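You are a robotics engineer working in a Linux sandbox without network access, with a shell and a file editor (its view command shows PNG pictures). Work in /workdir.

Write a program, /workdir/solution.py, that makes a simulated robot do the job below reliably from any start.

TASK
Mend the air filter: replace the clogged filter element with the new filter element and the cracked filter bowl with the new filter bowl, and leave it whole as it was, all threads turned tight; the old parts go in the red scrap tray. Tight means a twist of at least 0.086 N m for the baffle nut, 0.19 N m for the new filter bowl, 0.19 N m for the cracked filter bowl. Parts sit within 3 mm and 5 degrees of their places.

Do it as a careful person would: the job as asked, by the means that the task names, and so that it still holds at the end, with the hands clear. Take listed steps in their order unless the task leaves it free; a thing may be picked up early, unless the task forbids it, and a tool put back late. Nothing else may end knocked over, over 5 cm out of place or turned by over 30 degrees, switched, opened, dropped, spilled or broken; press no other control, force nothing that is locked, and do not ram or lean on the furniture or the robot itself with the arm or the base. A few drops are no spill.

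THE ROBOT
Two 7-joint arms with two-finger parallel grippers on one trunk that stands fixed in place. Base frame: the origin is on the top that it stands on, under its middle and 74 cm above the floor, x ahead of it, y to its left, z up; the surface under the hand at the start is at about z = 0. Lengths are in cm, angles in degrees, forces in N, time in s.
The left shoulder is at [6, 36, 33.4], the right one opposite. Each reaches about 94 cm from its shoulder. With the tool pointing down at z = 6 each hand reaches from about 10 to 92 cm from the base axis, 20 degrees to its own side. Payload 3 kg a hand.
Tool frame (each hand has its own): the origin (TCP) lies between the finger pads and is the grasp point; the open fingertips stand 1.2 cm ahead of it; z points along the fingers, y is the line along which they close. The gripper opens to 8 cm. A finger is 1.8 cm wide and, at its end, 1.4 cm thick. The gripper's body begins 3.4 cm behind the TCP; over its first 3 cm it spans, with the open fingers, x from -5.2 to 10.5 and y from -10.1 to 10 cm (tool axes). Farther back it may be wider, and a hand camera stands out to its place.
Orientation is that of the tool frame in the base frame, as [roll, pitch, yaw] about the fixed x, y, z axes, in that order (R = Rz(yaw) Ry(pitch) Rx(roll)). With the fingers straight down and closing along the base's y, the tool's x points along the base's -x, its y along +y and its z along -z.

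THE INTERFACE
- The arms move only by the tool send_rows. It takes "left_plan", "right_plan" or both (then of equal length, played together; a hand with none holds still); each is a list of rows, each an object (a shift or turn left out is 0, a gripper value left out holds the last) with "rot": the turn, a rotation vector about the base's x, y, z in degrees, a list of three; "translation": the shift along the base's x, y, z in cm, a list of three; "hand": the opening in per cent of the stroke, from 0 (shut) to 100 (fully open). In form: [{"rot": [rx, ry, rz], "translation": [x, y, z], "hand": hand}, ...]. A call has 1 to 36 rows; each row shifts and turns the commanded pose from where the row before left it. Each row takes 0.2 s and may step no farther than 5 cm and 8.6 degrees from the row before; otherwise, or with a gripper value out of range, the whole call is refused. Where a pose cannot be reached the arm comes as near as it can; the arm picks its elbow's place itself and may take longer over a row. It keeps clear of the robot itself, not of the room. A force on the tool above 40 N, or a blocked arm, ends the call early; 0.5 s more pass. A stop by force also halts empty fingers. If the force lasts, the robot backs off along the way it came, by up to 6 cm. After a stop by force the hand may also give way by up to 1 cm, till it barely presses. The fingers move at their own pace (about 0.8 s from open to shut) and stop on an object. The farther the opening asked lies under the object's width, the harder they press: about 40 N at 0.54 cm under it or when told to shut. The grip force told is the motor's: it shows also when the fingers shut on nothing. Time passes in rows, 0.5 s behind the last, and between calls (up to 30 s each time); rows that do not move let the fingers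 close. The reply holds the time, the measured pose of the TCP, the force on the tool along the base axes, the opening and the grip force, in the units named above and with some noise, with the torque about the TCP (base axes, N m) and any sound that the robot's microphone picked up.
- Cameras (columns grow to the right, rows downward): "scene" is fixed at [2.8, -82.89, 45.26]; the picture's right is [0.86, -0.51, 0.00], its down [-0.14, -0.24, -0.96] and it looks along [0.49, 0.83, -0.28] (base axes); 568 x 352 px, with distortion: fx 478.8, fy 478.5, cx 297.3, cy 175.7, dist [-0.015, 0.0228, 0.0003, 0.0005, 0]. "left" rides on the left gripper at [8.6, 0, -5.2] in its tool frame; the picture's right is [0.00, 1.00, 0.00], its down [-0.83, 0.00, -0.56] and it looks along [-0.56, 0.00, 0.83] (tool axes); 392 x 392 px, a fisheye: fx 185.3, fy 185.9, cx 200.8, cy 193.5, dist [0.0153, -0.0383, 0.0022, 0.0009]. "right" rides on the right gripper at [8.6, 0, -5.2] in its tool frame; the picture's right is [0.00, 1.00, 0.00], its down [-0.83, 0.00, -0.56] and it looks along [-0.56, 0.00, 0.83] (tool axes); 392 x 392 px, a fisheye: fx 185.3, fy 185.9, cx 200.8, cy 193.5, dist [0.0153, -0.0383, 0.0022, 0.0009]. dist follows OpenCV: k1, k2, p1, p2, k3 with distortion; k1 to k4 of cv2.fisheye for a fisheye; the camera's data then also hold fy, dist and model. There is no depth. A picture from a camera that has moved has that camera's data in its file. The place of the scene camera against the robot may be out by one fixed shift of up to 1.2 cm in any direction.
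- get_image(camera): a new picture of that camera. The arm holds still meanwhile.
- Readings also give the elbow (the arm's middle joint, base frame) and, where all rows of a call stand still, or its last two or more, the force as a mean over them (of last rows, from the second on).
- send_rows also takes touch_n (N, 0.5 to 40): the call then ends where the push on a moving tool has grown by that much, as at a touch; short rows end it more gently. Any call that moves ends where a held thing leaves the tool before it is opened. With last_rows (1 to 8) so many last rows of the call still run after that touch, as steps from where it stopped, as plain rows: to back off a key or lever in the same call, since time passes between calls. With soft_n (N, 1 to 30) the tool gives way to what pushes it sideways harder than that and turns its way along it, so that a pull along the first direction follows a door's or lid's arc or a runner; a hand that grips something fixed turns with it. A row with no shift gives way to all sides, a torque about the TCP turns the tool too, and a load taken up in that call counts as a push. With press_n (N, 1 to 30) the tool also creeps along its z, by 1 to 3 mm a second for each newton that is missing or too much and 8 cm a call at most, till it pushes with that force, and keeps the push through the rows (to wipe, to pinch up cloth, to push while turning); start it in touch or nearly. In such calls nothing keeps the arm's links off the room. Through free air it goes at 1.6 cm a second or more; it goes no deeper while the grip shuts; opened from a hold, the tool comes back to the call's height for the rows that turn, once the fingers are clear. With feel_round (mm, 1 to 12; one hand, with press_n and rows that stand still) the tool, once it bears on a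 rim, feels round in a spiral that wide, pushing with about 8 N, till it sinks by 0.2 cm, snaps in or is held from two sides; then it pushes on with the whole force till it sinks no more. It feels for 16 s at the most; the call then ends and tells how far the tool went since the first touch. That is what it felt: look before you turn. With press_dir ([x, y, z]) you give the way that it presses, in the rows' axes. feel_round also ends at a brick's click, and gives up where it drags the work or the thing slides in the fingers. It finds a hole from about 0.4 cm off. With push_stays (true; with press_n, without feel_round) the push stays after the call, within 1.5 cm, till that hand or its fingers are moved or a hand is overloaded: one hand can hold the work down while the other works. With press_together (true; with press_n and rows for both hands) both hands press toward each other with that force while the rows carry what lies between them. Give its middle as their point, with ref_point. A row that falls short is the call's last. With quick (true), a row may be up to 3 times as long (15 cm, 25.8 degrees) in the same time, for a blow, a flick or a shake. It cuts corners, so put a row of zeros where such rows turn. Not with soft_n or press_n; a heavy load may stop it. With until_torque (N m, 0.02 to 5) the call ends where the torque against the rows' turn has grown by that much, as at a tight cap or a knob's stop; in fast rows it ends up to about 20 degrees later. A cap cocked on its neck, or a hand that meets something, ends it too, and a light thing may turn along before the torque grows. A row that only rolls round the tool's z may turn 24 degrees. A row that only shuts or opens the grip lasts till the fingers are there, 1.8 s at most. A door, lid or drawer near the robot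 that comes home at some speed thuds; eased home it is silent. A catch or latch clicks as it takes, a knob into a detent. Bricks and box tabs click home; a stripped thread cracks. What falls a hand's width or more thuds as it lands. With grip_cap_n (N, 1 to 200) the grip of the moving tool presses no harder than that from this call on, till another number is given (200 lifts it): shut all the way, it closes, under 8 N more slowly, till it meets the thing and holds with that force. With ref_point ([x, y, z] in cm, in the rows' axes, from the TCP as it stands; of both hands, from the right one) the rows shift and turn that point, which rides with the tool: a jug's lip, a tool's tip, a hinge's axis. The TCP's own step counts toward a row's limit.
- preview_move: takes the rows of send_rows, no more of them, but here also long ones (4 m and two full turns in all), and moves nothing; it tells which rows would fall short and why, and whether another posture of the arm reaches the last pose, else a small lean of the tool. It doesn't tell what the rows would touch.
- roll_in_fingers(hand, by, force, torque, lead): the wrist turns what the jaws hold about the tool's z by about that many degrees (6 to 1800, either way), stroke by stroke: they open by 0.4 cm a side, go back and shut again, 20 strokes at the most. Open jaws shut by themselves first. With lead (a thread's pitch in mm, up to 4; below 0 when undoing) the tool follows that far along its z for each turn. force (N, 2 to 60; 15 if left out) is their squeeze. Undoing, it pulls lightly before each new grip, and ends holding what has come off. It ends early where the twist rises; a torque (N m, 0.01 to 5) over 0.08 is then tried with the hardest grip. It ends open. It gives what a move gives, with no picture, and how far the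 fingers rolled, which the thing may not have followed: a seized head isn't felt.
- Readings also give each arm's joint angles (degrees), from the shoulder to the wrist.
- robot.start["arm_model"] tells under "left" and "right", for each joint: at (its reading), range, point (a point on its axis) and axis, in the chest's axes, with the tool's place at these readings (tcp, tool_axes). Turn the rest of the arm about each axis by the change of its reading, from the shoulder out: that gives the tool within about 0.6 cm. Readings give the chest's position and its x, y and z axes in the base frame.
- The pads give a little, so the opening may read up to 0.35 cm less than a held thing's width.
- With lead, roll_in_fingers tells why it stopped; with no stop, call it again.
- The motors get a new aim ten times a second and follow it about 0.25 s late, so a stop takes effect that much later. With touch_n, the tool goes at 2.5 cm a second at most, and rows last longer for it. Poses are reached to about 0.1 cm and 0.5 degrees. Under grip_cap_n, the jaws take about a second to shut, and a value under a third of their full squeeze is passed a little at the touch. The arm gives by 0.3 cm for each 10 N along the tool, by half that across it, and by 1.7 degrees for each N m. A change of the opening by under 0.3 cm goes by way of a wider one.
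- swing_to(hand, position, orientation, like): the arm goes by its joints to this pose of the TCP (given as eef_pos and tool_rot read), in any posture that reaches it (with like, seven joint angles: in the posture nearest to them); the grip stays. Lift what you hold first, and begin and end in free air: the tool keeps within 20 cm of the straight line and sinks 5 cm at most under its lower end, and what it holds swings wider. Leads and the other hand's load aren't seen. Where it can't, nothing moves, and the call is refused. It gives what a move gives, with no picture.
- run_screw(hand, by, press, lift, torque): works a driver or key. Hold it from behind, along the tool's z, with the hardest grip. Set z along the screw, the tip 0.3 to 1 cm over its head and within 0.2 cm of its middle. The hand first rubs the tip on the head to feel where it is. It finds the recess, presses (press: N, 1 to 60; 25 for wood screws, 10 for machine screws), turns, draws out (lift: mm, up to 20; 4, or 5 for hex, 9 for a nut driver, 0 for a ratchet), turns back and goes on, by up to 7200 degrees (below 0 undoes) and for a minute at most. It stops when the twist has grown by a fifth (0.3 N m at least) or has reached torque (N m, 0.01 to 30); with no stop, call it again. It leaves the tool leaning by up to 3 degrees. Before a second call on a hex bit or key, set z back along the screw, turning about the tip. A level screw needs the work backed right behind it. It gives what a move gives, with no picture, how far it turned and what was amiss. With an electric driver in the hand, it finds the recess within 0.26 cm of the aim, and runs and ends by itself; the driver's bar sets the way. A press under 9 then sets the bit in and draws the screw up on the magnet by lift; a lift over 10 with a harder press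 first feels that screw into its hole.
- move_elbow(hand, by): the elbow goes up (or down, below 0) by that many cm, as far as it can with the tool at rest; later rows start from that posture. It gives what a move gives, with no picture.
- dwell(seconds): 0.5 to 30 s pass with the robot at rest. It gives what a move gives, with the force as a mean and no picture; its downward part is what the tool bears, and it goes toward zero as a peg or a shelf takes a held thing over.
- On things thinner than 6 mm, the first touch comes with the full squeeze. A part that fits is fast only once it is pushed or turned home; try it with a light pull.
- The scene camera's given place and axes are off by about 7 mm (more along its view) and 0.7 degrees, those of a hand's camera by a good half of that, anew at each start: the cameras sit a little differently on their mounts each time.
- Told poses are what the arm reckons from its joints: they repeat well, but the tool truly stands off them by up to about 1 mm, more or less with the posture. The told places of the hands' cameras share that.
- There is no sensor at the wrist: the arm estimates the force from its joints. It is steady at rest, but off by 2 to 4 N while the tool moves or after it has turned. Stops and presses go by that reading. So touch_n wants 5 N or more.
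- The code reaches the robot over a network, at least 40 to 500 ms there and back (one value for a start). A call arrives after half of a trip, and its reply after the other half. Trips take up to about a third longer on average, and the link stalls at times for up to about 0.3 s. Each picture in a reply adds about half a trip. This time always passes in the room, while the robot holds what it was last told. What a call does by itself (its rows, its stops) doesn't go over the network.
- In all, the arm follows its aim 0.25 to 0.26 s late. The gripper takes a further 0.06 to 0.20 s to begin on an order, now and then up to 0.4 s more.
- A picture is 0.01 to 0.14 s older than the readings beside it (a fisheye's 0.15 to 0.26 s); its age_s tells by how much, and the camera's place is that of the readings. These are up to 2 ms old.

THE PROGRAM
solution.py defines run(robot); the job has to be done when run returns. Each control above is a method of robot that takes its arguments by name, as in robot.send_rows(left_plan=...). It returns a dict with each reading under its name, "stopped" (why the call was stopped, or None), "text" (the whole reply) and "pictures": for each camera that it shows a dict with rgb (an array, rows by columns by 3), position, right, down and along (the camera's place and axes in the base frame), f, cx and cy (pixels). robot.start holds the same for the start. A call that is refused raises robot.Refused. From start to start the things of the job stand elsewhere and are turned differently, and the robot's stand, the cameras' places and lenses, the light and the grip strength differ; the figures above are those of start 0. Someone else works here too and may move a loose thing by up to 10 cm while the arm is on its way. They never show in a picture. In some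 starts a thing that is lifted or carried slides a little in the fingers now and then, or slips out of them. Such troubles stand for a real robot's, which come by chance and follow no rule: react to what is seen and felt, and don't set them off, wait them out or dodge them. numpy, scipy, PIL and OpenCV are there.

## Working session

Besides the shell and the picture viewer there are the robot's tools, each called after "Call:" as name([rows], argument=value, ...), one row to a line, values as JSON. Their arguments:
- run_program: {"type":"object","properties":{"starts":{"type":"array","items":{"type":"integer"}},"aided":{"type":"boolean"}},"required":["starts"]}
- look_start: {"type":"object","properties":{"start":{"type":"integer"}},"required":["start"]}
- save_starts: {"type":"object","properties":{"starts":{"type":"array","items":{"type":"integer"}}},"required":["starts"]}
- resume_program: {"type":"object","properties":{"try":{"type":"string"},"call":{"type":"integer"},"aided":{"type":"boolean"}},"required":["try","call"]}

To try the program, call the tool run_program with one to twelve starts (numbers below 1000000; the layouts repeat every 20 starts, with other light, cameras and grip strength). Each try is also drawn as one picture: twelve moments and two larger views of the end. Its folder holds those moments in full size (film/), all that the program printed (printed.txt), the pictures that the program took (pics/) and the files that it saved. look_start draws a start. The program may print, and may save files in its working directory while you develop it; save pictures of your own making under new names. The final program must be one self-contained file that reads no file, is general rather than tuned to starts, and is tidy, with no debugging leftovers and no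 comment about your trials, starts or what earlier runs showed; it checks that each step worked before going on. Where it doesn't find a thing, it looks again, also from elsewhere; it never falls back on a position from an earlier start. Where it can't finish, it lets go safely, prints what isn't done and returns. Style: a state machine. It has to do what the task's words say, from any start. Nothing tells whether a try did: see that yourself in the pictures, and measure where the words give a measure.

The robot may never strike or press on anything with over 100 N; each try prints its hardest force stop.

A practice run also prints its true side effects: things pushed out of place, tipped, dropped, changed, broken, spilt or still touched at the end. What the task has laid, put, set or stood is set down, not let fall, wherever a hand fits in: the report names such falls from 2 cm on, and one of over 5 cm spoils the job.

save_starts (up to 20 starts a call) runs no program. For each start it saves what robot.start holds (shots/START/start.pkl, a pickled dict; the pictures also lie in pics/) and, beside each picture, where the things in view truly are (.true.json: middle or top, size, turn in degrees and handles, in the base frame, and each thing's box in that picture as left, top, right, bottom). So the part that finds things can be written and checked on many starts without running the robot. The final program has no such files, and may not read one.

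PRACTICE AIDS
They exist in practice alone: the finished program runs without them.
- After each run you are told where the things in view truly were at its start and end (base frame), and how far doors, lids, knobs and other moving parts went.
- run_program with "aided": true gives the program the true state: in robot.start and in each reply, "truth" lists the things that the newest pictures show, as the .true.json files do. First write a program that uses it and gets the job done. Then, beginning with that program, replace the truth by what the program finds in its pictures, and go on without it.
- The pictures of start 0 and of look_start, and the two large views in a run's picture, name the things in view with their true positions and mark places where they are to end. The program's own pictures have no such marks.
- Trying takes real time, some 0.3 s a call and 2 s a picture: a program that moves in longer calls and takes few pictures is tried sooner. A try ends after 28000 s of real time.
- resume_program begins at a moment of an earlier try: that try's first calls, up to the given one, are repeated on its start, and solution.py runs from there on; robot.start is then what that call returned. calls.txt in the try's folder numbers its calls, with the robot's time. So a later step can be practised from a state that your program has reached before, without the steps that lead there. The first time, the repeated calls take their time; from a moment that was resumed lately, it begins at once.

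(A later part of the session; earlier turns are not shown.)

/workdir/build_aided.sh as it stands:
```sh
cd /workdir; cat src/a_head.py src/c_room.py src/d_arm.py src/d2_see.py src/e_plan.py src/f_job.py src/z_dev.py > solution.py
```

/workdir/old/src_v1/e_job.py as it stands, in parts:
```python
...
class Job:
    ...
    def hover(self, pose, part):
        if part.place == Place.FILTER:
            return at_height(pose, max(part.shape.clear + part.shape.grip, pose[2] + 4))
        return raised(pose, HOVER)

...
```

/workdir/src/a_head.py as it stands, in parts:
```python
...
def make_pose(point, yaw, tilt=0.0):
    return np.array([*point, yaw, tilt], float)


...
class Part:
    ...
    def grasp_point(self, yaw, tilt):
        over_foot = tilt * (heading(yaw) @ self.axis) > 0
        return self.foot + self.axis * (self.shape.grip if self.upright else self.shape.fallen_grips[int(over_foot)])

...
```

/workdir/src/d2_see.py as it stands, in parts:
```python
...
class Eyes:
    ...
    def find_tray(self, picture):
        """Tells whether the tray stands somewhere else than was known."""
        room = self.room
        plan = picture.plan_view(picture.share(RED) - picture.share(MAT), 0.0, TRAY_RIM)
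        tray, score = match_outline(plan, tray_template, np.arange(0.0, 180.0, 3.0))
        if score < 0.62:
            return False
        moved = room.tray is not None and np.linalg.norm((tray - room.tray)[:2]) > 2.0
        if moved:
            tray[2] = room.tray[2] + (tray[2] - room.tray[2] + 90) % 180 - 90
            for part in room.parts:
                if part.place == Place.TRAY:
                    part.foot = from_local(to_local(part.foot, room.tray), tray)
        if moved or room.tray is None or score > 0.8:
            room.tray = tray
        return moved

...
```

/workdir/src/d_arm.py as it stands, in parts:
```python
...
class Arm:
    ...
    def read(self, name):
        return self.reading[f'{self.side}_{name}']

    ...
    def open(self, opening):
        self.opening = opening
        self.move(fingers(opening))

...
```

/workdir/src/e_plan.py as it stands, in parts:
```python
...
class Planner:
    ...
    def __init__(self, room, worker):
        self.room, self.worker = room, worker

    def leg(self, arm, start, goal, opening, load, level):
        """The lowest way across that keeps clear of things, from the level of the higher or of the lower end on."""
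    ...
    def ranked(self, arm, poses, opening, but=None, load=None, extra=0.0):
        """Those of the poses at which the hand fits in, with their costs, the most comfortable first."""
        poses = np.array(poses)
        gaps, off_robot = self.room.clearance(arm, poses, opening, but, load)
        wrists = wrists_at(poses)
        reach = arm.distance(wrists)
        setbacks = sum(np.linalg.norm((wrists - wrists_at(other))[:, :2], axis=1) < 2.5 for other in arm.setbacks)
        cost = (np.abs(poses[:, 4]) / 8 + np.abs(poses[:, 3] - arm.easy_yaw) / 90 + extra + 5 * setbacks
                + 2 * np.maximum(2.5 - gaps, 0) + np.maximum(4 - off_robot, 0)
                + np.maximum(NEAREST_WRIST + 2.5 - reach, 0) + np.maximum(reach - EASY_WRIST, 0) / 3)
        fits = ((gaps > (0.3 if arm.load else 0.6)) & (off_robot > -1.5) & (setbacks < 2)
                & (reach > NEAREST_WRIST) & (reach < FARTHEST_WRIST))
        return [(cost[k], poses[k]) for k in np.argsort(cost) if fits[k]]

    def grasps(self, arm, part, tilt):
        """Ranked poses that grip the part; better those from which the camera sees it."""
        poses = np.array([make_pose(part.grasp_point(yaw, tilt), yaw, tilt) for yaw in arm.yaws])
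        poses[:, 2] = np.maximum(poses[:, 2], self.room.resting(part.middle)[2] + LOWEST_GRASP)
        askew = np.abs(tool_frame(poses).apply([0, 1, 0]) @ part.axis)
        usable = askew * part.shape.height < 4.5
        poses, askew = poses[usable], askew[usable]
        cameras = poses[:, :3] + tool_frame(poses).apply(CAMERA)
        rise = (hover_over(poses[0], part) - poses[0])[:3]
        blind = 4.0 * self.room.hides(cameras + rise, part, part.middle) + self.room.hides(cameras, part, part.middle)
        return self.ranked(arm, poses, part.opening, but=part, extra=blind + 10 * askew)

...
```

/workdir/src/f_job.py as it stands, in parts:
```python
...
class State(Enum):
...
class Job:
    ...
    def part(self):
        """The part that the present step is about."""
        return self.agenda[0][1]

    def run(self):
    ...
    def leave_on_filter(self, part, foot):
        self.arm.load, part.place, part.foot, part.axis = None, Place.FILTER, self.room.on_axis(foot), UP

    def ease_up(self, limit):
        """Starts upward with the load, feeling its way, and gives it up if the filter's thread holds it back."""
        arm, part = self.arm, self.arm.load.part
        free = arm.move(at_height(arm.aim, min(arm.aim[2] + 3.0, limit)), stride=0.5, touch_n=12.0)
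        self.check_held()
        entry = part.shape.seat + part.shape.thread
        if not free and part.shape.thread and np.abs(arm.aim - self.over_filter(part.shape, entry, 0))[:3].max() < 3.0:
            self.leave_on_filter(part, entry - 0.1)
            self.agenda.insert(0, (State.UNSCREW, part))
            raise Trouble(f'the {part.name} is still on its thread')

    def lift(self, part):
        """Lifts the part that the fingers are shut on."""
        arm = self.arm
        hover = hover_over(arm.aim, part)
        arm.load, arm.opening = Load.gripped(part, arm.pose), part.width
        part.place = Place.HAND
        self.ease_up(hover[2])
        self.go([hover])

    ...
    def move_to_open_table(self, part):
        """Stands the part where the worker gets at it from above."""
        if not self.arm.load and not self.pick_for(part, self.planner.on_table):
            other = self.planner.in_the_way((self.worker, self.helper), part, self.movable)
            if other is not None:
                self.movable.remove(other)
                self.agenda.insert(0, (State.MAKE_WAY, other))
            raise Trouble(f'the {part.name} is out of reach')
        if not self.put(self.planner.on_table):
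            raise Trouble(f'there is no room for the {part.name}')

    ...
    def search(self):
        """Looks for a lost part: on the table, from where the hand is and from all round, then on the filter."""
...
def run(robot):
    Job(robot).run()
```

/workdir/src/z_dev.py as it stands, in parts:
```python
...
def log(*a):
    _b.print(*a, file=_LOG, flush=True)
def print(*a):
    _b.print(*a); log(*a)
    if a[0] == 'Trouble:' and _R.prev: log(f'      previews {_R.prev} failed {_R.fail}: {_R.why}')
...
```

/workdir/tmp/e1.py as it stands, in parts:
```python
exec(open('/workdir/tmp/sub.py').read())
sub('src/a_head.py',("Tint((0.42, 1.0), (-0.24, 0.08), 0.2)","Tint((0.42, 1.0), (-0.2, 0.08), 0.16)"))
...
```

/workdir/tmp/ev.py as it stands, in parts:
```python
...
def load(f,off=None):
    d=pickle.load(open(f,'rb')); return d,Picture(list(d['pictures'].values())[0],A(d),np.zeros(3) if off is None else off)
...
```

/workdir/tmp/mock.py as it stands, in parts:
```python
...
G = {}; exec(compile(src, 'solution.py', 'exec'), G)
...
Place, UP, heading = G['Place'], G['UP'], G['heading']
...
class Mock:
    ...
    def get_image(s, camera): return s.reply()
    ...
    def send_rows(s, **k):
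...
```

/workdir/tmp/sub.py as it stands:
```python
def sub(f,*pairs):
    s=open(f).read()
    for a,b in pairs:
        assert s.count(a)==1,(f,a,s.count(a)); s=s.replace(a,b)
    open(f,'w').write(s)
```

```bash
cd /workdir && grep -h "^Trouble\|Trouble:" runs/02[1-9]*/printed.txt runs/03*/printed.txt | sed 's/.*Trouble: //; s/(stopped.*//' | sort | uniq -c | sort -rn | head -40; grep -l "missed the baffle" runs/0[23]*/printed.txt; python3 - <<'EOF'
import re,glob,numpy as np
# nut unscrew strokes: hand z at the end of each stroke minus nominal
for f in sorted(glob.glob('/workdir/runs/02[689]_*/log.txt'))[:40]:
    s=open(f).read(); m=re.search(r'== unscrew baffle nut.*?\n(.*?)\n== ',s,re.S)
    if not m: continue
    z=[float(x) for x in re.findall(r'n\d+ \[[-\d.]+, [-\d.]+, ([\d.]+)\].*grip_cap_n',m[1])]
    print(f[-17:-8],len(z),' '.join('%.0f'%(100*(v-15.3-min(k*.05,.62)-.05)) for k,v in enumerate(z)))
EOF
```

```text
     24 the new filter bowl has left the fingers
     19 there is no way for the arm
     19 the fingers do not get round the new filter element
     15 the new filter element is out of reach
     14 the clogged filter element is out of reach
     13 the baffle nut has left the fingers
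     12 the new filter element has left the fingers
     11 the new filter bowl is not where it was
     11 the fingers missed the new filter element
     11 the clogged filter element has left the fingers
     10 the cracked filter bowl has left the fingers
     10 the baffle nut is out of reach
     10 the arm did not get there 
      5 the baffle nut is still on its thread
      3 the cracked filter bowl is still on its thread
      3 the baffle nut has not taken its thread
      3 the arm was stopped on its way
      2 the new filter bowl is still on its thread
      2 the new filter bowl has not taken its thread
      2 the new filter bowl does not stay where it is
      2 the fingers missed the baffle nut
      1 the new filter element does not go onto the filter
      1 the cracked filter bowl is not where it was
      1 the cracked filter bowl is not in the tray
      1 the clogged filter element is not where it was
      1 something is in the way of the cracked filter bowl
runs/032_start260/printed.txt
_start180 13 -1 4 -2 -1 -2 -1 -4 -0 -0 -0 -3 -0 -0
_start181 13 -3 -3 -0 4 2 -6 6 -2 -3 -7 -3 -5 -1
_start182 12 4 3 6 6 -0 1 6 9 2 4 -0 4
_start183 12 4 -1 2 -0 7 3 6 3 6 5 -0 6
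_start186 12 1 1 4 3 -2 1 -2 -0 3 1 -2 1
_start187 12 2 -1 2 -0 1 2 -3 3 4 -0 -1 6
_start189 13 2 -3 6 2 1 6 -0 4 6 -0 8 2 3
_start190 12 6 10 12 6 6 8 6 5 12 7 5 14
_start193 12 -5 1 9 9 4 9 2 -5 -1 -5 4 3
_start195 12 10 7 6 6 13 10 7 11 6 8 8 7
_start197 13 -3 1 -1 -1 -0 -0 -4 -4 -3 -0 -0 -5 -0
_start199 12 3 4 -4 3 2 2 -2 -3 -0 -2 -4 7
_start182 12 -1 3 4 3 4 7 2 2 2 6 3 1
_start197 13 7 4 -0 9 5 6 5 4 4 2 3 6 6
_start199 12 3 -0 -4 1 -2 -3 1 -4 5 -1 9 16
_start201 13 2 3 2 -6 4 3 -0 1 4 1 -0 2 -2
_start202 12 7 7 5 3 7 5 2 6 7 4 1 6
_start203 13 4 4 9 5 1 5 3 9 9 -1 5 11 6
_start205 13 2 3 3 5 -1 3 1 1 -3 4 1 -2 3
_start206 12 7 9 12 11 7 7 7 8 6 7 10 3
_start207 13 1 3 8 7 8 4 6 3 -0 -1 7 9 4
_start209 12 3 2 2 1 -3 -3 -0 -5 2 2 -0 4
_start210 13 3 5 -2 3 4 7 4 3 3 3 3 2 6
_start214 13 -2 -0 -2 1 6 -4 -1 2 -4 2 -1 1 7
_start203 12 3 3 -1 -4 3 4 -0 -5 4 4 6 6
_start212 13 2 2 6 3 3 1 2 2 1 5 -1 10 1
_start213 13 4 5 5 6 4 1 7 2 5 5 3 3 4
_start215 12 6 6 1 4 4 1 5 2 -1 3 1 3
_start216 13 1 -0 2 2 -3 1 1 -2 2 2 1 3 -2
_start217 13 2 4 7 2 2 1 3 1 1 7 4 4 -3
_start219 13 -3 -4 -0 -1 -3 -1 1 -7 3 -4 -5 -5 5
_start220 13 2 -1 -1 -3 1 -0 2 -1 -3 2 1 -0 -0
_start224 13 1 5 5 4 -1 -0 3 6 -2 10 3 5 4
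_start228 13 4 1 3 3 4 -3 5 8 4 9 5 5 -1
_start231 12 -3 -3 4 -3 -0 -0 1 -2 -4 3 2 3
_start238 13 2 3 -0 4 2 1 -0 3 1 8 6 5 2
```

```bash
cd /workdir && python3 - <<'EOF'
exec(open('/workdir/tmp/sub.py').read())
sub('src/d2_see.py',("np.linalg.norm((tray - room.tray)[:2]) > 2.0","np.linalg.norm((tray - room.tray)[:2]) > 3.0"))
sub('src/e_plan.py',
('''        self.room, self.worker = room, worker
''','''        self.room, self.worker = room, worker
        self.cramped = False   # whether grasps are sought in finer steps and with no room to spare
'''),
('''        fits = ((gaps > (0.3 if arm.load else 0.6)) & (off_robot > -1.5) & (setbacks < 2)
''','''        spare = 0.0 if self.cramped else 0.3 if arm.load else 0.6
        fits = ((gaps > spare) & (off_robot > -1.5) & (setbacks < 2)
'''),
('''        poses = np.array([make_pose(part.grasp_point(yaw, tilt), yaw, tilt) for yaw in arm.yaws])
''','''        yaws = arm.easy_yaw + np.arange(-150, 151, 5) if self.cramped else arm.yaws
        poses = np.array([make_pose(part.grasp_point(yaw, tilt), yaw, tilt) for yaw in yaws])
'''))
sub('src/f_job.py',
("self.leave_on_filter(part, entry - 0.1)","self.leave_on_filter(part, entry)"),
('''            if other is not None:
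                self.movable.remove(other)
                self.agenda.insert(0, (State.MAKE_WAY, other))
''','''            if other is None:
                self.planner.cramped = True
            else:
                self.movable.remove(other)
                self.agenda.insert(0, (State.MAKE_WAY, other))
'''),
('''        part.place = Place.HAND
        self.ease_up(hover[2])
''','''        part.place, self.planner.cramped = Place.HAND, False
        self.ease_up(hover[2])
'''))
EOF
sh build_aided.sh; grep -n "" runs/032_start234/calls.txt | sed -n '183,190p' | cut -c1-150; cat > tmp/t12.py <<'EOF'
import sys; sys.argv=['x']
exec(open('/workdir/tmp/mock.py').read().split("if __name__")[0])
np.set_printoptions(precision=1, suppress=True)
for n,q in ((14,(7.7,8.8)),(17,(38,12)),(17,(39,14)),(5,(53,-11)),(14,(7,7))):
    t = time.time(); print(n,q, end=': ')
    m=Mock(n); m.things['new filter element']['centre'][:2]=q
    G['_R'] = job = G['_Log'](m); job.job = G['Job'](job); job.job.run(); print('%.0fs' % (time.time() - t))
EOF
python3 tmp/t12.py 2>&1 | cut -c1-200 | uniq -c
```

```text
183:183 332.5 s send_rows
184:184 336.9 s send_rows
185:185 337.0 s get_image
186:186 338.4 s send_rows
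187:187 338.4 s get_image
188:188 339.4 s preview_move
189:189 347.2 s send_rows
190:190 348.4 s send_rows
      1 14 (7.7, 8.8): ^cb ^bn ^ce(-30) ^cbL Trouble: the new filter element is out of reach
      1 make_way ^nb Trouble: the new filter element is out of reach
      1 ^ne(-55) ^ne ^bn ^nb The filter is mended.
      1 6s
      1 17 (38, 12): ^cb ^bn ^ce ^cb(-15) Trouble: the new filter element is out of reach
      1 ^ne(15) ^ne ^bn ^nb The filter is mended.
      1 5s
      1 17 (39, 14): ^cb ^bn ^ce ^cb(-15) Trouble: the new filter element is out of reach
      1 ^ne(15) ^ne ^bn ^nb The filter is mended.
      1 5s
      1 5 (53, -11): ^cb ^bn ^ce ^cb(-15) Trouble: the new filter element is out of reach
      1 ^neL(-55) ^ne ^bn ^nb The filter is mended.
      1 5s
      1 14 (7, 7): ^cb ^bn ^ce(-30) ^cbL ^ne ^bn ^nb The filter is mended.
      1 3s
```

Call:
run_program(starts=[234,263,264,268,271,272,274,275,276,277,278,279], aided=true)

```text
start 234: the program ran to its end; ended at 568 s after 259 calls; force stops 0; side effects: none; picture: runs/033_start234/film.png
truly, at the start (base frame, cm): new filter element middle [1.5, 10.1, 1.6], turned 51.0 degrees; new filter bowl middle [18.1, -2.0, 4.3], turned 71.0 degrees; cracked filter bowl middle [17.0, 11.0, 13.3], turned -90.0 degrees; red scrap tray top [17.0, -20.0, 0.4], turned -90.0 degrees; leaflet middle [45.0, 14.6, 13.3], turned -79.0 degrees
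truly, at the end (base frame, cm): new filter element middle [17.0, 11.0, 12.0], turned -83.0 degrees; baffle nut middle [17.0, 11.0, 14.4], turned -9.0 degrees; new filter bowl middle [17.0, 11.0, 13.3], turned 27.0 degrees; clogged filter element middle [17.1, -15.0, 2.0], turned -90.0 degrees; cracked filter bowl middle [18.4, -21.4, 4.7], turned 129.0 degrees; red scrap tray top [17.0, -20.0, 0.4], turned -90.0 degrees; leaflet middle [45.0, 14.6, 13.3], turned -79.0 degrees; red scrap tray middle [17.0, -20.0, 1.3], turned -90.0 degrees
^cb Trouble: the cracked filter bowl has left the fingers
search found lean0 [22.9 -2.2] (true 0 [22.8, -2.2, 4.3]) ^bn ^ce(-30) ^cb(-45) ^ne(15) ^ne h-0.08 ^bn h0.02 ^nb h0.06 The filter is mended.

start 263: the program ran to its end; ended at 501 s after 200 calls; force stops 0; side effects: none; picture: runs/033_start263/film.png
truly, at the start (base frame, cm): new filter bowl middle [37.6, 7.8, 4.3], turned 154.0 degrees; cracked filter bowl middle [27.0, 11.0, 13.3], turned -90.0 degrees; red scrap tray top [38.6, -12.3, 0.4], turned 100.0 degrees; leaflet middle [57.2, 22.7, 13.3], turned -86.0 degrees; red scrap tray middle [38.6, -12.3, 1.3], turned 100.0 degrees
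truly, at the end (base frame, cm): new filter element middle [27.0, 11.0, 12.0], turned -126.0 degrees; baffle nut middle [27.0, 11.0, 14.4], turned -177.0 degrees; new filter bowl middle [27.0, 11.0, 13.3], turned 22.0 degrees; clogged filter element middle [37.8, -10.3, 2.0], turned -90.0 degrees; cracked filter bowl middle [36.5, -16.1, 4.7], turned 1.0 degrees; red scrap tray top [38.6, -12.3, 0.4], turned 100.0 degrees; red scrap tray middle [38.6, -12.3, 1.3], turned 100.0 degrees
^cb ^bn #SLID p008 baffle nut [-0.1   0.05  0.6 ] 0
^ce ^cb ^ne h-0.16 ^bn h-0.11 ^nb h-0.04 The filter is mended.

start 264: the program ran to its end; ended at 522 s after 202 calls; force stops 0; side effects: none; picture: runs/033_start264/film.png
truly, at the start (base frame, cm): new filter element middle [29.9, 24.0, 1.6], turned 100.0 degrees; new filter bowl middle [21.4, 9.2, 4.3], turned 14.0 degrees; cracked filter bowl middle [17.0, 21.0, 13.3], turned -90.0 degrees; red scrap tray top [19.3, -3.4, 0.4], turned 14.0 degrees; leaflet middle [47.0, 32.3, 13.3], turned -95.0 degrees
truly, at the end (base frame, cm): new filter element middle [17.0, 21.0, 12.0], turned -140.0 degrees; baffle nut middle [17.0, 21.0, 14.4], turned -1.0 degrees; new filter bowl middle [17.0, 21.0, 13.3], turned -119.0 degrees; clogged filter element middle [19.7, -5.6, 2.0], turned -60.0 degrees; cracked filter bowl middle [22.0, -0.4, 4.7], turned 0.0 degrees; red scrap tray top [19.3, -3.4, 0.4], turned 14.0 degrees; red scrap tray middle [19.3, -3.4, 1.3], turned 14.0 degrees
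^cb ^bn ^ce ^cb ^ne h0.05 ^bn h-0.06 ^nb h-0.01 The filter is mended.

start 268: the program ran to its end; ended at 645 s after 274 calls; force stops 0; side effects: none; picture: runs/033_start268/film.png
truly, at the start (base frame, cm): new filter element middle [9.3, 1.1, 1.6], turned 29.0 degrees; new filter bowl middle [32.4, -0.2, 4.3], turned 167.0 degrees; cracked filter bowl middle [17.0, 16.0, 13.3], turned -90.0 degrees; red scrap tray top [17.0, -15.0, 0.4], turned -90.0 degrees; leaflet middle [47.5, 24.0, 13.3], turned -92.0 degrees
truly, at the end (base frame, cm): new filter element middle [17.0, 16.0, 12.0], turned 14.0 degrees; baffle nut middle [17.0, 16.0, 14.4], turned -180.0 degrees; new filter bowl middle [17.0, 16.0, 13.3], turned -176.0 degrees; clogged filter element middle [17.8, -11.3, 2.0], turned -90.0 degrees; cracked filter bowl middle [16.1, -16.9, 4.7], turned -180.0 degrees; red scrap tray top [17.0, -15.0, 0.4], turned -90.0 degrees; red scrap tray middle [17.0, -15.0, 1.3], turned -90.0 degrees; leaflet middle [47.5, 24.0, 13.3], turned -92.0 degrees
^cb Trouble: the cracked filter bowl has left the fingers
search h0.47 ^cb Trouble: the cracked filter bowl is still on its thread
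^cb ^bn ^ce(-15) ^cbL moved ^ne h-0.01 ^bn h-0.01 ^nb h0.01 The filter is mended.

start 271: the program ran to its end; ended at 559 s after 234 calls; force stops 0; side effects: none; picture: runs/033_start271/film.png
truly, at the start (base frame, cm): new filter element middle [31.5, 7.6, 1.6], turned -15.0 degrees; new filter bowl middle [12.5, 10.0, 4.3], turned -5.0 degrees; cracked filter bowl middle [22.0, 6.0, 13.3], turned -90.0 degrees; red scrap tray top [22.0, -25.0, 0.4], turned -90.0 degrees; leaflet middle [49.7, -2.9, 13.3], turned -97.0 degrees; red scrap tray middle [22.0, -25.0, 1.3], turned -90.0 degrees
truly, at the end (base frame, cm): baffle nut middle [22.0, 6.0, 14.4], turned 180.0 degrees; new filter bowl middle [22.0, 6.0, 13.3], turned 162.0 degrees; clogged filter element middle [22.2, -22.9, 2.0], turned -90.0 degrees; cracked filter bowl middle [24.7, -27.5, 4.7], turned -15.0 degrees; red scrap tray top [22.0, -25.0, 0.4], turned -90.0 degrees; leaflet middle [49.7, -2.9, 13.3], turned -97.0 degrees; red scrap tray middle [22.0, -25.0, 1.3], turned -90.0 degrees
^cb ^bn ^ceL ^cbL #SLID p014 cracked filter bowl [-0.41 -0.03  0.03] 0
^ne(15) ^ne h0.21 ^bn h0.02 ^nb h0.02 The filter is mended.

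start 272: the program ran to its end; ended at 629 s after 237 calls; force stops 0; side effects: none; picture: runs/033_start272/film.png
truly, at the start (base frame, cm): new filter element middle [22.4, 19.5, 1.6], turned 171.0 degrees; new filter bowl middle [33.9, 33.3, 4.3], turned -178.0 degrees; cracked filter bowl middle [32.0, 21.0, 13.3], turned -90.0 degrees; red scrap tray top [32.0, -10.0, 0.4], turned -90.0 degrees; leaflet middle [58.1, 31.0, 13.3], turned -111.0 degrees; red scrap tray middle [32.0, -10.0, 1.3], turned -90.0 degrees
truly, at the end (base frame, cm): new filter element middle [32.0, 21.0, 12.0], turned -114.0 degrees; baffle nut middle [32.0, 21.0, 14.4], turned 0.0 degrees; new filter bowl middle [32.0, 21.0, 13.3], turned 64.0 degrees; clogged filter element middle [32.0, -7.6, 2.0], turned -90.0 degrees; cracked filter bowl middle [34.8, -13.5, 4.7], turned 7.0 degrees; red scrap tray top [32.0, -10.0, 0.4], turned -90.0 degrees; red scrap tray middle [32.0, -10.0, 1.3], turned -90.0 degrees
^cb ^bn ^ce moved Trouble: the cracked filter bowl is not where it was
search found lean0 [45.4 -2. ] (true 0 [45.3, -2.0, 4.3]) ^cb ^ne(15) ^ne h-0.21 ^bn h0.00 ^nb h0.02 The filter is mended.

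start 274: the program ran to its end; ended at 667 s after 244 calls; force stops 0; side effects: none; picture: runs/033_start274/film.png
truly, at the start (base frame, cm): new filter element middle [1.5, 10.1, 1.6], turned 51.0 degrees; new filter bowl middle [18.1, -2.0, 4.3], turned 71.0 degrees; cracked filter bowl middle [17.0, 11.0, 13.3], turned -90.0 degrees; red scrap tray top [17.0, -20.0, 0.4], turned -90.0 degrees; leaflet middle [45.0, 14.6, 13.3], turned -79.0 degrees
truly, at the end (base frame, cm): new filter element middle [17.0, 11.0, 12.0], turned 97.0 degrees; baffle nut middle [17.0, 11.0, 14.4], turned -1.0 degrees; new filter bowl middle [17.0, 11.0, 13.3], turned 28.0 degrees; clogged filter element middle [16.3, -16.1, 2.0], turned -90.0 degrees; cracked filter bowl middle [17.9, -22.4, 4.7], turned -14.0 degrees; red scrap tray top [17.0, -20.0, 0.4], turned -90.0 degrees; leaflet middle [45.0, 14.6, 13.3], turned -79.0 degrees; red scrap tray middle [17.0, -20.0, 1.3], turned -90.0 degrees
^cb ^bn ^ce(-30) ^cbL ^ne(-15) ^ne h-0.18 ^bn h0.00 ^nb h0.07 The filter is mended.

start 275: the program ran to its end; ended at 560 s after 204 calls; force stops 0; side effects: none; picture: runs/033_start275/film.png
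truly, at the start (base frame, cm): new filter element middle [37.0, 2.8, 1.6], turned 5.0 degrees; new filter bowl middle [37.7, -4.5, 4.3], turned -104.0 degrees; cracked filter bowl middle [27.0, 6.0, 13.3], turned -90.0 degrees; red scrap tray top [32.2, -19.7, 0.4], turned 103.0 degrees; leaflet middle [58.1, 18.1, 13.3], turned -81.0 degrees
truly, at the end (base frame, cm): new filter element middle [27.0, 6.0, 12.0], turned 5.0 degrees; baffle nut middle [27.0, 6.0, 14.4], turned 179.0 degrees; new filter bowl middle [27.0, 6.0, 13.3], turned 154.0 degrees; clogged filter element middle [34.4, -19.8, 2.0], turned -165.0 degrees; cracked filter bowl middle [32.6, -15.8, 4.7], turned 3.0 degrees; red scrap tray top [32.2, -19.7, 0.4], turned 103.0 degrees; red scrap tray middle [32.2, -19.7, 1.3], turned 103.0 degrees; leaflet middle [58.1, 18.1, 13.3], turned -81.0 degrees
^cb ^bn ^ce moved ^cb ^ne h0.11 ^bn h0.04 ^nb h0.02 The filter is mended.

start 276: the program ran to its end; ended at 644 s after 266 calls; force stops 0; side effects: none; picture: runs/033_start276/film.png
truly, at the start (base frame, cm): new filter element middle [15.9, -3.4, 1.6], turned 117.0 degrees; new filter bowl middle [24.1, 4.2, 4.3], turned 30.0 degrees; cracked filter bowl middle [12.0, 6.0, 13.3], turned -90.0 degrees; red scrap tray top [7.7, -17.3, 0.4], turned 91.0 degrees; leaflet middle [40.8, 7.4, 13.3], turned -84.0 degrees
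truly, at the end (base frame, cm): new filter element middle [12.0, 6.0, 12.0], turned -4.0 degrees; baffle nut middle [12.0, 6.0, 14.4], turned 174.0 degrees; new filter bowl middle [12.0, 6.0, 13.3], turned -103.0 degrees; clogged filter element middle [8.1, -19.4, 2.0], turned -60.0 degrees; cracked filter bowl middle [10.4, -15.3, 4.7], turned -45.0 degrees; red scrap tray top [7.7, -17.3, 0.4], turned 91.0 degrees; leaflet middle [40.8, 7.4, 13.3], turned -84.0 degrees; red scrap tray middle [7.7, -17.3, 1.3], turned 91.0 degrees
^cb ^bn ^ceL ^cbL ^neL(-30) ^ne h0.09 ^bn Trouble: the baffle nut has not taken its thread
#SLID p025 baffle nut [ 0.15 -0.04 -0.07] 3
#SLID p026 baffle nut [ 0.19  0.04 -0.07] 3
^bn h0.09 ^nb h0.11 The filter is mended.

start 277: the program ran to its end; ended at 530 s after 207 calls; force stops 0; side effects: none; picture: runs/033_start277/film.png
truly, at the start (base frame, cm): new filter element middle [34.1, 18.9, 1.6], turned 99.0 degrees; new filter bowl middle [28.0, -6.7, 4.3], turned 22.0 degrees; cracked filter bowl middle [27.0, 11.0, 13.3], turned -90.0 degrees; red scrap tray top [27.0, -20.0, 0.4], turned -90.0 degrees; leaflet middle [50.8, 18.7, 13.3], turned -92.0 degrees
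truly, at the end (base frame, cm): new filter element middle [27.0, 11.0, 12.0], turned 54.0 degrees; baffle nut middle [27.0, 11.0, 14.4], turned -12.0 degrees; new filter bowl middle [27.0, 11.0, 13.3], turned -155.0 degrees; clogged filter element middle [28.2, -15.0, 2.0], turned -90.0 degrees; cracked filter bowl middle [28.0, -21.9, 4.7], turned -44.0 degrees; red scrap tray top [27.0, -20.0, 0.4], turned -90.0 degrees; red scrap tray middle [27.0, -20.0, 1.3], turned -90.0 degrees; leaflet middle [50.8, 18.7, 13.3], turned -92.0 degrees
^cb ^bn ^ce ^cb(-15) ^ne h0.02 ^bn h-0.05 ^nb h0.01 The filter is mended.

start 278: the program ran to its end; ended at 635 s after 227 calls; force stops 0; side effects: none; picture: runs/033_start278/film.png
truly, at the start (base frame, cm): new filter element middle [26.4, -4.1, 1.6], turned 177.0 degrees; new filter bowl middle [9.0, 4.6, 4.3], turned 130.0 degrees; cracked filter bowl middle [22.0, 11.0, 13.3], turned -90.0 degrees; red scrap tray top [22.0, -20.0, 0.4], turned -90.0 degrees; leaflet middle [47.9, 22.6, 13.3], turned -93.0 degrees
truly, at the end (base frame, cm): new filter element middle [22.0, 11.0, 12.0], turned 176.0 degrees; baffle nut middle [22.0, 11.0, 14.4], turned -10.0 degrees; new filter bowl middle [22.0, 11.0, 13.3], turned -33.0 degrees; clogged filter element middle [23.4, -16.3, 2.0], turned -104.0 degrees; cracked filter bowl middle [20.7, -22.0, 4.7], turned 1.0 degrees; red scrap tray top [22.0, -20.0, 0.4], turned -90.0 degrees; red scrap tray middle [22.0, -20.0, 1.3], turned -90.0 degrees; leaflet middle [47.9, 22.6, 13.3], turned -93.0 degrees
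^cb ^bn ^ce(-15) #SLID p010 clogged filter element [-0.44 -0.08  1.47] 0
#SLID p011 clogged filter element [-0.35 -0.04  1.4 ] 0
h-0.04 moved moved ^cbL ^ne h-0.16 ^bn h-0.04 ^nb h0.01 The filter is mended.

start 279: the program ran to its end; ended at 505 s after 202 calls; force stops 0; side effects: none; picture: runs/033_start279/film.png
truly, at the start (base frame, cm): new filter element middle [8.7, 20.1, 1.6], turned 64.0 degrees; new filter bowl middle [34.1, 1.3, 4.3], turned 35.0 degrees; cracked filter bowl middle [22.0, 16.0, 13.3], turned -90.0 degrees; red scrap tray top [16.8, -1.8, 0.4], turned -109.0 degrees; leaflet middle [49.5, 19.7, 13.3], turned -92.0 degrees
truly, at the end (base frame, cm): new filter element middle [22.0, 16.0, 12.0], turned 65.0 degrees; baffle nut middle [22.0, 16.0, 14.4], turned -8.0 degrees; new filter bowl middle [22.0, 16.0, 13.3], turned -7.0 degrees; clogged filter element middle [18.1, -2.3, 2.0], turned -30.0 degrees; cracked filter bowl middle [16.3, 2.0, 4.7], turned 106.0 degrees; red scrap tray top [16.8, -1.8, 0.4], turned -109.0 degrees; red scrap tray middle [16.8, -1.8, 1.3], turned -109.0 degrees; leaflet middle [49.5, 19.7, 13.3], turned -92.0 degrees
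^cb ^bn ^ce ^cb ^ne h-0.13 ^bn h0.03 ^nb h-0.01 The filter is mended.
```

```bash
cd /workdir; ls runs | head -30; for d in runs/00[1-9]*; do echo "== $d $(wc -l < $d/printed.txt)"; grep -i -m3 "torque\|twist" $d/printed.txt | cut -c1-260; done | head -60; grep -h "twist at the wrist\|'by': 400" runs/033_start27[4-9]/log.txt | sed "s/.*\] yaw/yaw/; s/{'hand.*lead': /lead /" | cut -c1-200
```

```text
002_start1
003_start0
004_start0
005_start0
006_start0
007_start0
008_start0
009_start0
010_start0
011_start0
012_start14
013_start14
014_start1
015_start1
016_start1
017_start1
018_start1
019_start10
019_start14
019_start16
019_start18
019_start19
019_start8
020_start7
021_start102
021_start103
021_start105
021_start108
021_start111
021_start112
== runs/002_start1 
== runs/003_start0 73
left_wrist_torque: [0.15, 0.31, -0.12]
right_wrist_torque: [0.07, -0.05, -0.1]
['stopped', 'text', 'time', 'left_eef_pos', 'left_tool_rot', 'left_force', 'left_wrist_torque', 'left_width', 'left_finger_force', 'left_joint angles', 'left_elbow', 'right_eef_pos', 'right_tool_rot', 'right_force', 'right_wrist_torque', 'right_width', 'right_
== runs/004_start0 197
left_wrist_torque: [0.29, 0.35, -0.07]
right_wrist_torque: [-0.04, 0.17, -0.01]
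left_wrist_torque: [0.22, 0.27, 0.09]
== runs/005_start0 64
['stopped', 'text', 'time', 'left_eef_pos', 'left_tool_rot', 'left_force', 'left_wrist_torque', 'left_width', 'left_finger_force', 'left_joint angles', 'left_elbow', 'right_eef_pos', 'right_tool_rot', 'right_force', 'right_wrist_torque', 'right_width', 'right_
== runs/006_start0 250
== runs/007_start0 202
== runs/008_start0 401
== runs/009_start0 246
yaw 130 tilt -0 F [0.9, 1.2, -0.6] Tz 0.05 w 3.43 0.1 lead 1.0} STOP the twist at the wrist rose to the torque asked for {'fingers rolled': 165.0, 'strokes': 4}
yaw 82 tilt -0 F [-1.0, 0.7, 0.0] Tz 0.06 w 3.43 0.0 lead 1.0} STOP the twist at the wrist rose to the torque asked for {'fingers rolled': 2.0, 'strokes': 2}
yaw 150 tilt 0 F [0.1, 0.0, -0.2] Tz 0.03 w 6.71 0.1 lead 2.0} STOP the twist at the wrist rose to the torque asked for {'fingers rolled': 165.0, 'strokes': 4}
yaw 86 tilt 0 F [-1.7, -1.1, -1.0] Tz 0.06 w 6.71 0.2 lead 2.0} STOP the twist at the wrist rose to the torque asked for {'fingers rolled': 1.0, 'strokes': 2}
yaw 130 tilt 0 F [1.1, -0.5, -0.5] Tz -0.17 w 3.45 0.0 lead 1.0} STOP the twist at the wrist rose to the torque asked for {'fingers rolled': 175.0, 'strokes': 4}
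yaw 83 tilt 0 F [0.7, -0.4, 0.1] Tz -0.35 w 3.45 0.1 lead 1.0} STOP the twist at the wrist rose to the torque asked for {'fingers rolled': 2.0, 'strokes': 2}
yaw 149 tilt 0 F [1.0, 0.8, -0.3] Tz -0.05 w 6.69 0.2 lead 2.0} STOP the twist at the wrist rose to the torque asked for {'fingers rolled': 174.0, 'strokes': 4}
yaw 86 tilt 0 F [0.3, 2.9, 0.0] Tz -0.1 w 6.69 0.1 lead 2.0} STOP the twist at the wrist rose to the torque asked for {'fingers rolled': 2.0, 'strokes': 2}
yaw 125 tilt -0 F [1.2, -1.5, -2.2] Tz -0.13 w 3.42 0.1 lead 1.0} STOP the twist at the wrist rose to the torque asked for {'fingers rolled': 202.0, 'strokes': 4}
yaw 74 tilt 0 F [0.2, -5.1, -0.8] Tz 0.05 w 3.39 0.1 lead 1.0} STOP the twist at the wrist rose to the torque asked for {'fingers rolled': 13.0, 'strokes': 2}
yaw 149 tilt 0 F [0.5, -1.5, -1.9] Tz -0.16 w 3.42 0.1 lead 1.0} STOP the twist at the wrist rose to the torque asked for {'fingers rolled': 114.0, 'strokes': 4}
yaw 87 tilt 0 F [0.1, -4.2, -3.2] Tz 0.14 w 3.44 0.0 lead 1.0} STOP the twist at the wrist rose to the torque asked for {'fingers rolled': 1.0, 'strokes': 2}
yaw 148 tilt 0 F [-0.8, 1.4, -0.1] Tz -0.05 w 6.69 0.1 lead 2.0} STOP the twist at the wrist rose to the torque asked for {'fingers rolled': 155.0, 'strokes': 4}
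yaw 85 tilt 0 F [-1.6, -2.5, -0.3] Tz 0.03 w 6.69 0.1 lead 2.0} STOP the twist at the wrist rose to the torque asked for {'fingers rolled': 2.0, 'strokes': 2}
yaw 116 tilt 0 F [-0.5, -0.2, -0.5] Tz -0.15 w 3.43 0.2 lead 1.0} STOP the twist at the wrist rose to the torque asked for {'fingers rolled': 189.0, 'strokes': 3}
yaw 36 tilt 0 F [-1.8, -2.1, -4.3] Tz -0.28 w 3.43 0.0 lead 1.0} STOP the twist at the wrist rose to the torque asked for {'fingers rolled': 48.0, 'strokes': 2}
yaw 83 tilt -0 F [-0.9, -0.7, -0.7] Tz -0.11 w 3.35 0.1 lead 1.0} STOP the twist at the wrist rose to the torque asked for {'fingers rolled': 2.0, 'strokes': 2}
yaw 148 tilt -0 F [1.0, 0.5, -1.1] Tz -0.35 w 6.59 0.0 lead 2.0} STOP the twist at the wrist rose to the torque asked for {'fingers rolled': 175.0, 'strokes': 4}
yaw 85 tilt -0 F [-1.4, 0.1, -1.0] Tz -0.3 w 6.71 0.1 lead 2.0} STOP the twist at the wrist rose to the torque asked for {'fingers rolled': 2.0, 'strokes': 2}
yaw 124 tilt -0 F [1.1, 0.9, 0.9] Tz -0.28 w 3.44 0.1 lead 1.0} STOP the twist at the wrist rose to the torque asked for {'fingers rolled': 191.0, 'strokes': 4}
yaw 56 tilt 0 F [-0.5, -0.1, 0.4] Tz -0.37 w 3.4 0.0 lead 1.0} STOP the twist at the wrist rose to the torque asked for {'fingers rolled': 23.0, 'strokes': 2}
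yaw 85 tilt -0 F [-1.2, 1.1, 0.0] Tz -0.07 w 3.44 0.0 lead 1.0} STOP the twist at the wrist rose to the torque asked for {'fingers rolled': 2.0, 'strokes': 2}
yaw 148 tilt -0 F [-0.6, 1.7, 0.3] Tz 0.16 w 6.62 0.0 lead 2.0} STOP the twist at the wrist rose to the torque asked for {'fingers rolled': 165.0, 'strokes': 4}
yaw 86 tilt 0 F [-1.3, 0.6, 1.8] Tz 0.09 w 6.7 0.0 lead 2.0} STOP the twist at the wrist rose to the torque asked for {'fingers rolled': 1.0, 'strokes': 2}
yaw 118 tilt -0 F [-1.8, 1.0, -2.7] Tz -0.15 w 3.43 0.1 lead 1.0} STOP the twist at the wrist rose to the torque asked for {'fingers rolled': 210.0, 'strokes': 3}
yaw 85 tilt 0 F [-2.1, 1.5, -1.6] Tz 0.04 w 3.43 0.1 lead 1.0} STOP the twist at the wrist rose to the torque asked for {'fingers rolled': 1.0, 'strokes': 2}
yaw 148 tilt 0 F [1.1, -0.6, -2.0] Tz -0.01 w 6.63 0.0 lead 2.0} STOP the twist at the wrist rose to the torque asked for {'fingers rolled': 166.0, 'strokes': 3}
yaw 87 tilt 0 F [-0.2, 1.3, -0.9] Tz 0.06 w 6.71 0.1 lead 2.0} STOP the twist at the wrist rose to the torque asked for {'fingers rolled': 1.0, 'strokes': 2}bash: runs/002_start1/printed.txt: No such file or directory
grep: runs/002_start1/printed.txt: No such file or directory
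```

```bash
cd /workdir && cat > tmp/tw.py <<'EOF'
import re,glob,pickle,sys,numpy as np
for f in sorted(sum([glob.glob('/workdir/runs/'+p+'*/log.txt') for p in sys.argv[1:]],[])):
    s=open(f).read(); out=[]
    for name in ('baffle nut','new filter bowl'):
        ms=list(re.finditer(r'== tighten %s.*?\n(.*?PIC (p\d+))'%name,s,re.S))
        if not ms: continue
        m=ms[-1]
        seq=re.findall(r"'lead': [\d.]+\} (STOP \w+ \w+)?.*'fingers rolled': ([-\d.]+)",m[1])
        d=pickle.load(open(f[:-7]+m[2]+'.pkl','rb')); t=[t for t in d.get('truth') or [] if t['name']==name]
        out.append('%-28s'%(' '.join(('' if 'twist' in a else '*')+'%.0f'%float(b) for a,b in seq)+' =%.0f'%sum(float(b) for a,b in seq))+(' yaw %5.0f'%t[0]['yaw'] if t else '          '))
    if out: print(f[14:-8],*out,sep=' | ')
EOF
python3 tmp/tw.py 02[1-9] 03
```

```text
021_start102 | 175 1 =176                   yaw    -8 | 164 1 =165                   yaw   -92
021_start105 | 175 2 =177                   yaw  -178 | 174 1 =175                   yaw  -139
021_start112 | 182 44 2 =228                yaw    -8 | 175 1 =176                   yaw   -39
021_start115 | 185 2 =187                   yaw    -8 | 174 1 =175                   yaw   154
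021_start119 | 193 2 =195                   yaw   -11 | 180 1 =181                   yaw    82
022_start120 | 185 2 =187                   yaw   -11 | 159 1 =160                   yaw  -133
022_start123 | 182 64 1 =247                yaw    -9 | 163 1 =164                   yaw    21
022_start126 | 185 2 =187                   yaw   -12 | 159 1 =160                   yaw  -102
022_start128 | 208 2 =210                   yaw     0 | 174 2 =176                   yaw  -176
022_start129 | 202 14 =216                  yaw    -2 | 165 2 =167                   yaw    43
022_start131 | 165 1 =166                   yaw   -12 | 165 1 =166                   yaw   162
022_start133 | 174 2 =176                   yaw   -11 | 174 1 =175                   yaw   130
022_start134 | 191 2 =193                   yaw   179 | 175 2 =177                   yaw    28
022_start137 | 169 2 =171                   yaw   -15 | 175 1 =176                   yaw  -155
022_start138 | 217 1 =218                   yaw   173 | 155 1 =156                   yaw    57
024_start143 | *400 2 =402                  yaw   -12 | 158 1 =159                   yaw    21
024_start144 | 182 13 1 =196                yaw   176 | 159 1 =160                   yaw  -119
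024_start154 | 218 2 =220                   yaw   174 | 164 1 =165                   yaw    28
025_start160 | 174 2 =176                   yaw   -11 | 157 2 =159                   yaw  -134
025_start161 | 182 2 =184                   yaw   174 | 166 1 =167                   yaw   159
025_start162 | 185 0 =185                   yaw   -19 | 164 1 =165                   yaw   -93
025_start165 | 182 1 =183                   yaw    -7 | 174 2 =176                   yaw  -154
025_start167 | 182 2 =184                   yaw   -25 | 158 1 =159                   yaw  -140
025_start168 | 193 19 1 =213                yaw   178 | 158 1 =159                   yaw  -176
025_start169 | 165 2 =167                   yaw    -9 | 165 1 =166                   yaw    42
025_start171 | 200 2 =202                   yaw  -179 | 165 1 =166                   yaw   -18
025_start172 | 373 122 2 =497               yaw    -8 | 153 1 =154                   yaw   -40
025_start176 | 191 1 =192                   yaw    84 | 155 1 =156                   yaw  -103
025_start178 | 186 125 1 =312               yaw   171 | 165 1 =166                   yaw   -33
026_start180 | 192 40 162 344 2 =740        yaw  -140 | 159 2 =161                   yaw  -134
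026_start181 | 175 2 =177                   yaw    99 | 174 2 =176                   yaw   160
026_start182 | 186 2 =188                   yaw  -167
026_start183 | 175 304 125 146 2 =752       yaw   -66 | 175 2 =177                   yaw    22
026_start186 | 201 1 =202                   yaw   159 | 175 1 =176                   yaw  -103
026_start187 | 175 2 =177                   yaw   107 | 159 1 =160                   yaw  -139
026_start189 | 164 28 1 =193                yaw   139 | 166 1 =167                   yaw    43
026_start190 | 176 2 =178                   yaw  -179 | 159 2 =161                   yaw   -86
026_start193 | 193 34 2 =229                yaw   176 | 158 1 =159                   yaw   130
026_start195 | 165 2 =167                   yaw   180 | 174 1 =175                   yaw    79
026_start197 | 182 2 =184                   yaw    -1
026_start199 | 176 2 =178                   yaw  -178
028_start182 | 196 2 =198                   yaw     0 | 164 1 =165                   yaw   -64
028_start197 | 175 2 =177                   yaw     0 | 158 1 =159                   yaw   118
028_start199 | 176 2 =178                   yaw   -31 | 175 2 =177                   yaw    68
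028_start201 | 182 2 =184                   yaw   -13 | 158 1 =159                   yaw   160
028_start202 | 186 2 =188                   yaw  -179 | 164 1 =165                   yaw   -21
028_start203 | 175 2 =177                   yaw   119
028_start205 | 201 32 124 2 =359            yaw    -3 | 174 1 =175                   yaw   -36
028_start206 | 193 2 =195                   yaw   179 | 158 2 =160                   yaw  -103
028_start207 | 182 2 =184                   yaw   -22 | 158 1 =159                   yaw  -116
028_start209 | 172 2 =174                   yaw  -179 | 165 1 =166                   yaw   118
028_start210 | 175 0 =175                   yaw    -6 | 170 2 =172                   yaw  -170
028_start214 | 165 2 =167                   yaw    -8 | 165 1 =166                   yaw    27
029_start212 | 175 1 =176                   yaw    -8 | 174 2 =176                   yaw   -41
029_start213 | 182 2 =184                   yaw    -6 | 158 2 =160                   yaw   129
029_start215 | 189 1 =190                   yaw  -177 | 174 2 =176                   yaw   155
029_start216 | 202 2 =204                   yaw   101 | 155 1 =156                   yaw  -103
029_start217 | 186 364 2 =552               yaw  -176 | 174 1 =175                   yaw  -155
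029_start219 | 197 2 =199                   yaw   -11 | 154 1 =155                   yaw   -49
029_start220 | 175 2 =177                   yaw    -8 | 175 2 =177                   yaw  -120
029_start224 | 192 2 =194                   yaw    -1 | 165 2 =167                   yaw  -118
029_start228 | *400 2 =402                  yaw    -8 | 167 2 =169                   yaw   132
029_start231 | 267 2 =269                   yaw  -162 | 164 1 =165                   yaw   -17
029_start238 | 180 2 =182                   yaw    -8 | 165 1 =166                   yaw   -33
030_start203 | 181 12 2 =195                yaw   -19 | 158 1 =159                   yaw    36
030_start221 | 193 11 34 64 13 55 2 =372    yaw   174 | 158 2 =160                   yaw   160
030_start222 | 182 2 =184                   yaw     6 | 159 1 =160                   yaw   -64
030_start223 | 191 2 =193                   yaw  -177 | 163 2 =165                   yaw    22
030_start229 | 180 2 =182                   yaw     2 | 164 2 =166                   yaw   118
030_start230 | 185 2 =187                   yaw    -9 | 159 1 =160                   yaw   -91
030_start232 | 186 1 =187                   yaw   179 | 178 2 =180                   yaw   -39
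031_start203 | 182 2 =184                   yaw    -1 | 175 2 =177                   yaw    37
031_start226 | 194 13 75 2 =284             yaw   -96 | 167 1 =168                   yaw  -103
031_start235 | 182 2 =184                   yaw  -180 | 169 1 =170                   yaw    79
031_start236 | 181 1 =182                   yaw    75 | *41 187 1 =229               yaw  -118
031_start256 | 191 2 =193                   yaw    77 | 155 1 =156                   yaw  -103
032_start236 | 166 2 =168                   yaw  -175 | 165 1 =166                   yaw   -26
032_start260 | 176 13 12 2 =203             yaw  -174 | 174 1 =175                   yaw   132
033_start234 | 169 0 =169                   yaw    -9 | 165 1 =166                   yaw    27
033_start263 | 181 2 =183                   yaw  -177 | 174 1 =175                   yaw    22
033_start264 | 193 2 =195                   yaw    -1 | 166 1 =167                   yaw  -119
033_start268 | 182 2 =184                   yaw  -180 | 155 1 =156                   yaw  -176
033_start271 | 189 2 =191                   yaw   180 | 164 1 =165                   yaw   162
033_start272 | 175 2 =177                   yaw     0 | 175 1 =176                   yaw    64
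033_start274 | 165 2 =167                   yaw    -1 | 165 1 =166                   yaw    28
033_start275 | 175 2 =177                   yaw   179 | 174 2 =176                   yaw   154
033_start276 | 202 13 114 1 =330            yaw   174 | 155 2 =157                   yaw  -103
033_start277 | 189 48 2 =239                yaw   -12 | 175 2 =177                   yaw  -155
033_start278 | 191 23 2 =216                yaw   -10 | 165 1 =166                   yaw   -33
033_start279 | 210 1 =211                   yaw    -8 | 166 1 =167                   yaw    -7
```

```bash
cd /workdir && grep -n "'by': 400" runs/033_start274/log.txt | cut -c1-90 && cat > solution.py <<'EOF'
import numpy as np
def run(robot):
    def tz():
        r = robot.dwell(seconds=1.0); return r['right_wrist_torque'][2], r['right_tool_rot'][2], r['right_width']
    def yaw():
        r = robot.get_image(camera='right')
        return [(t['name'][-4:], t['yaw']) for t in r['truth'] if t['name'] in ('baffle nut', 'new filter bowl') and t['centre'][2] > 10]
    for sense in (1, -1):
        out = []
        for k in range(6):
            robot.send_rows(right_plan=[{'rot': [0, 0, sense * 1.0]}]); out.append(tz()[0])
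        print('free turning', sense, out)
    robot.send_rows(right_plan=[{'rot': [0, 0, 1.0]}] * 3)
    print('open', tz(), yaw())
    robot.send_rows(right_plan=[{'hand': 0}, {}], grip_cap_n=45)
    print('shut', tz(), yaw())
    for k in range(22):
        robot.send_rows(right_plan=[{'rot': [0, 0, 0.5 if k < 10 else 2.0]}])
        print(k, tz(), yaw() if k % 2 else '')
EOF
```

```text
219: 203  537.1 r n0 [16.92, 10.93, 15.24] yaw 130 tilt -0 F [0.9, 1.2, -0.6] Tz 0.05 w 3.
221: 205  551.7 r n0 [16.9, 10.95, 15.34] yaw 82 tilt -0 F [-1.0, 0.7, 0.0] Tz 0.06 w 3.43
255: 235  641.6 r n0 [16.88, 10.94, 14.7] yaw 150 tilt 0 F [0.1, 0.0, -0.2] Tz 0.03 w 6.71
257: 237  657.3 r n0 [16.91, 10.95, 14.8] yaw 86 tilt 0 F [-1.7, -1.1, -1.0] Tz 0.06 w 6.7
```

Call:
resume_program(try="033_start274", call=205, aided=true)

```text
start 274: the program ran to its end; ended at 662 s after 85 calls; force stops 0; side effects: fr baffle is still touched; picture: runs/034_start274/film.png
truly, at the start (base frame, cm): new filter element middle [1.5, 10.1, 1.6], turned 51.0 degrees; new filter bowl middle [18.1, -2.0, 4.3], turned 71.0 degrees; cracked filter bowl middle [17.0, 11.0, 13.3], turned -90.0 degrees; red scrap tray top [17.0, -20.0, 0.4], turned -90.0 degrees; leaflet middle [45.0, 14.6, 13.3], turned -79.0 degrees
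truly, at the end (base frame, cm): new filter element middle [17.0, 11.0, 12.0], turned 97.0 degrees; baffle nut middle [17.0, 11.0, 14.4], turned 27.0 degrees; new filter bowl middle [18.1, -2.0, 4.3], turned 71.0 degrees; clogged filter element middle [16.3, -16.1, 2.0], turned -90.0 degrees; cracked filter bowl middle [17.9, -22.4, 4.7], turned -14.0 degrees; red scrap tray top [17.0, -20.0, 0.4], turned -90.0 degrees; leaflet middle [45.0, 14.6, 13.3], turned -79.0 degrees; red scrap tray middle [17.0, -20.0, 1.3], turned -90.0 degrees
free turning 1 [-0.03, -0.02, 0.09, 0.14, 0.05, 0.04]
free turning -1 [0.12, 0.13, 0.1, 0.0, 0.01, -0.03]
open (0.08, -94.3, 3.43) [(' nut', -1.0)]
shut (0.14, -94.3, 2.11) [(' nut', -1.0)]
0 (0.06, -93.9, 2.11) 
1 (0.02, -93.4, 2.11) [(' nut', 0.0)]
2 (-0.05, -92.9, 2.11) 
3 (-0.02, -92.5, 2.11) [(' nut', 1.0)]
4 (-0.05, -92.0, 2.11) 
5 (-0.08, -91.6, 2.11) [(' nut', 2.0)]
6 (-0.04, -91.1, 2.11) 
7 (-0.05, -90.6, 2.11) [(' nut', 2.0)]
8 (0.0, -90.2, 2.11) 
9 (0.01, -89.7, 2.11) [(' nut', 3.0)]
10 (0.0, -87.6, 2.11) 
11 (0.01, -85.4, 2.11) [(' nut', 8.0)]
12 (-0.09, -83.6, 2.11) 
13 (0.07, -81.4, 2.11) [(' nut', 12.0)]
14 (0.07, -79.4, 2.11) 
15 (-0.01, -77.6, 2.11) [(' nut', 15.0)]
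16 (0.02, -75.4, 2.11) 
17 (0.01, -73.6, 2.11) [(' nut', 19.0)]
18 (0.04, -71.6, 2.11) 
19 (0.02, -69.4, 2.11) [(' nut', 24.0)]
20 (-0.01, -67.6, 2.11) 
21 (0.01, -65.7, 2.11) [(' nut', 27.0)]
```

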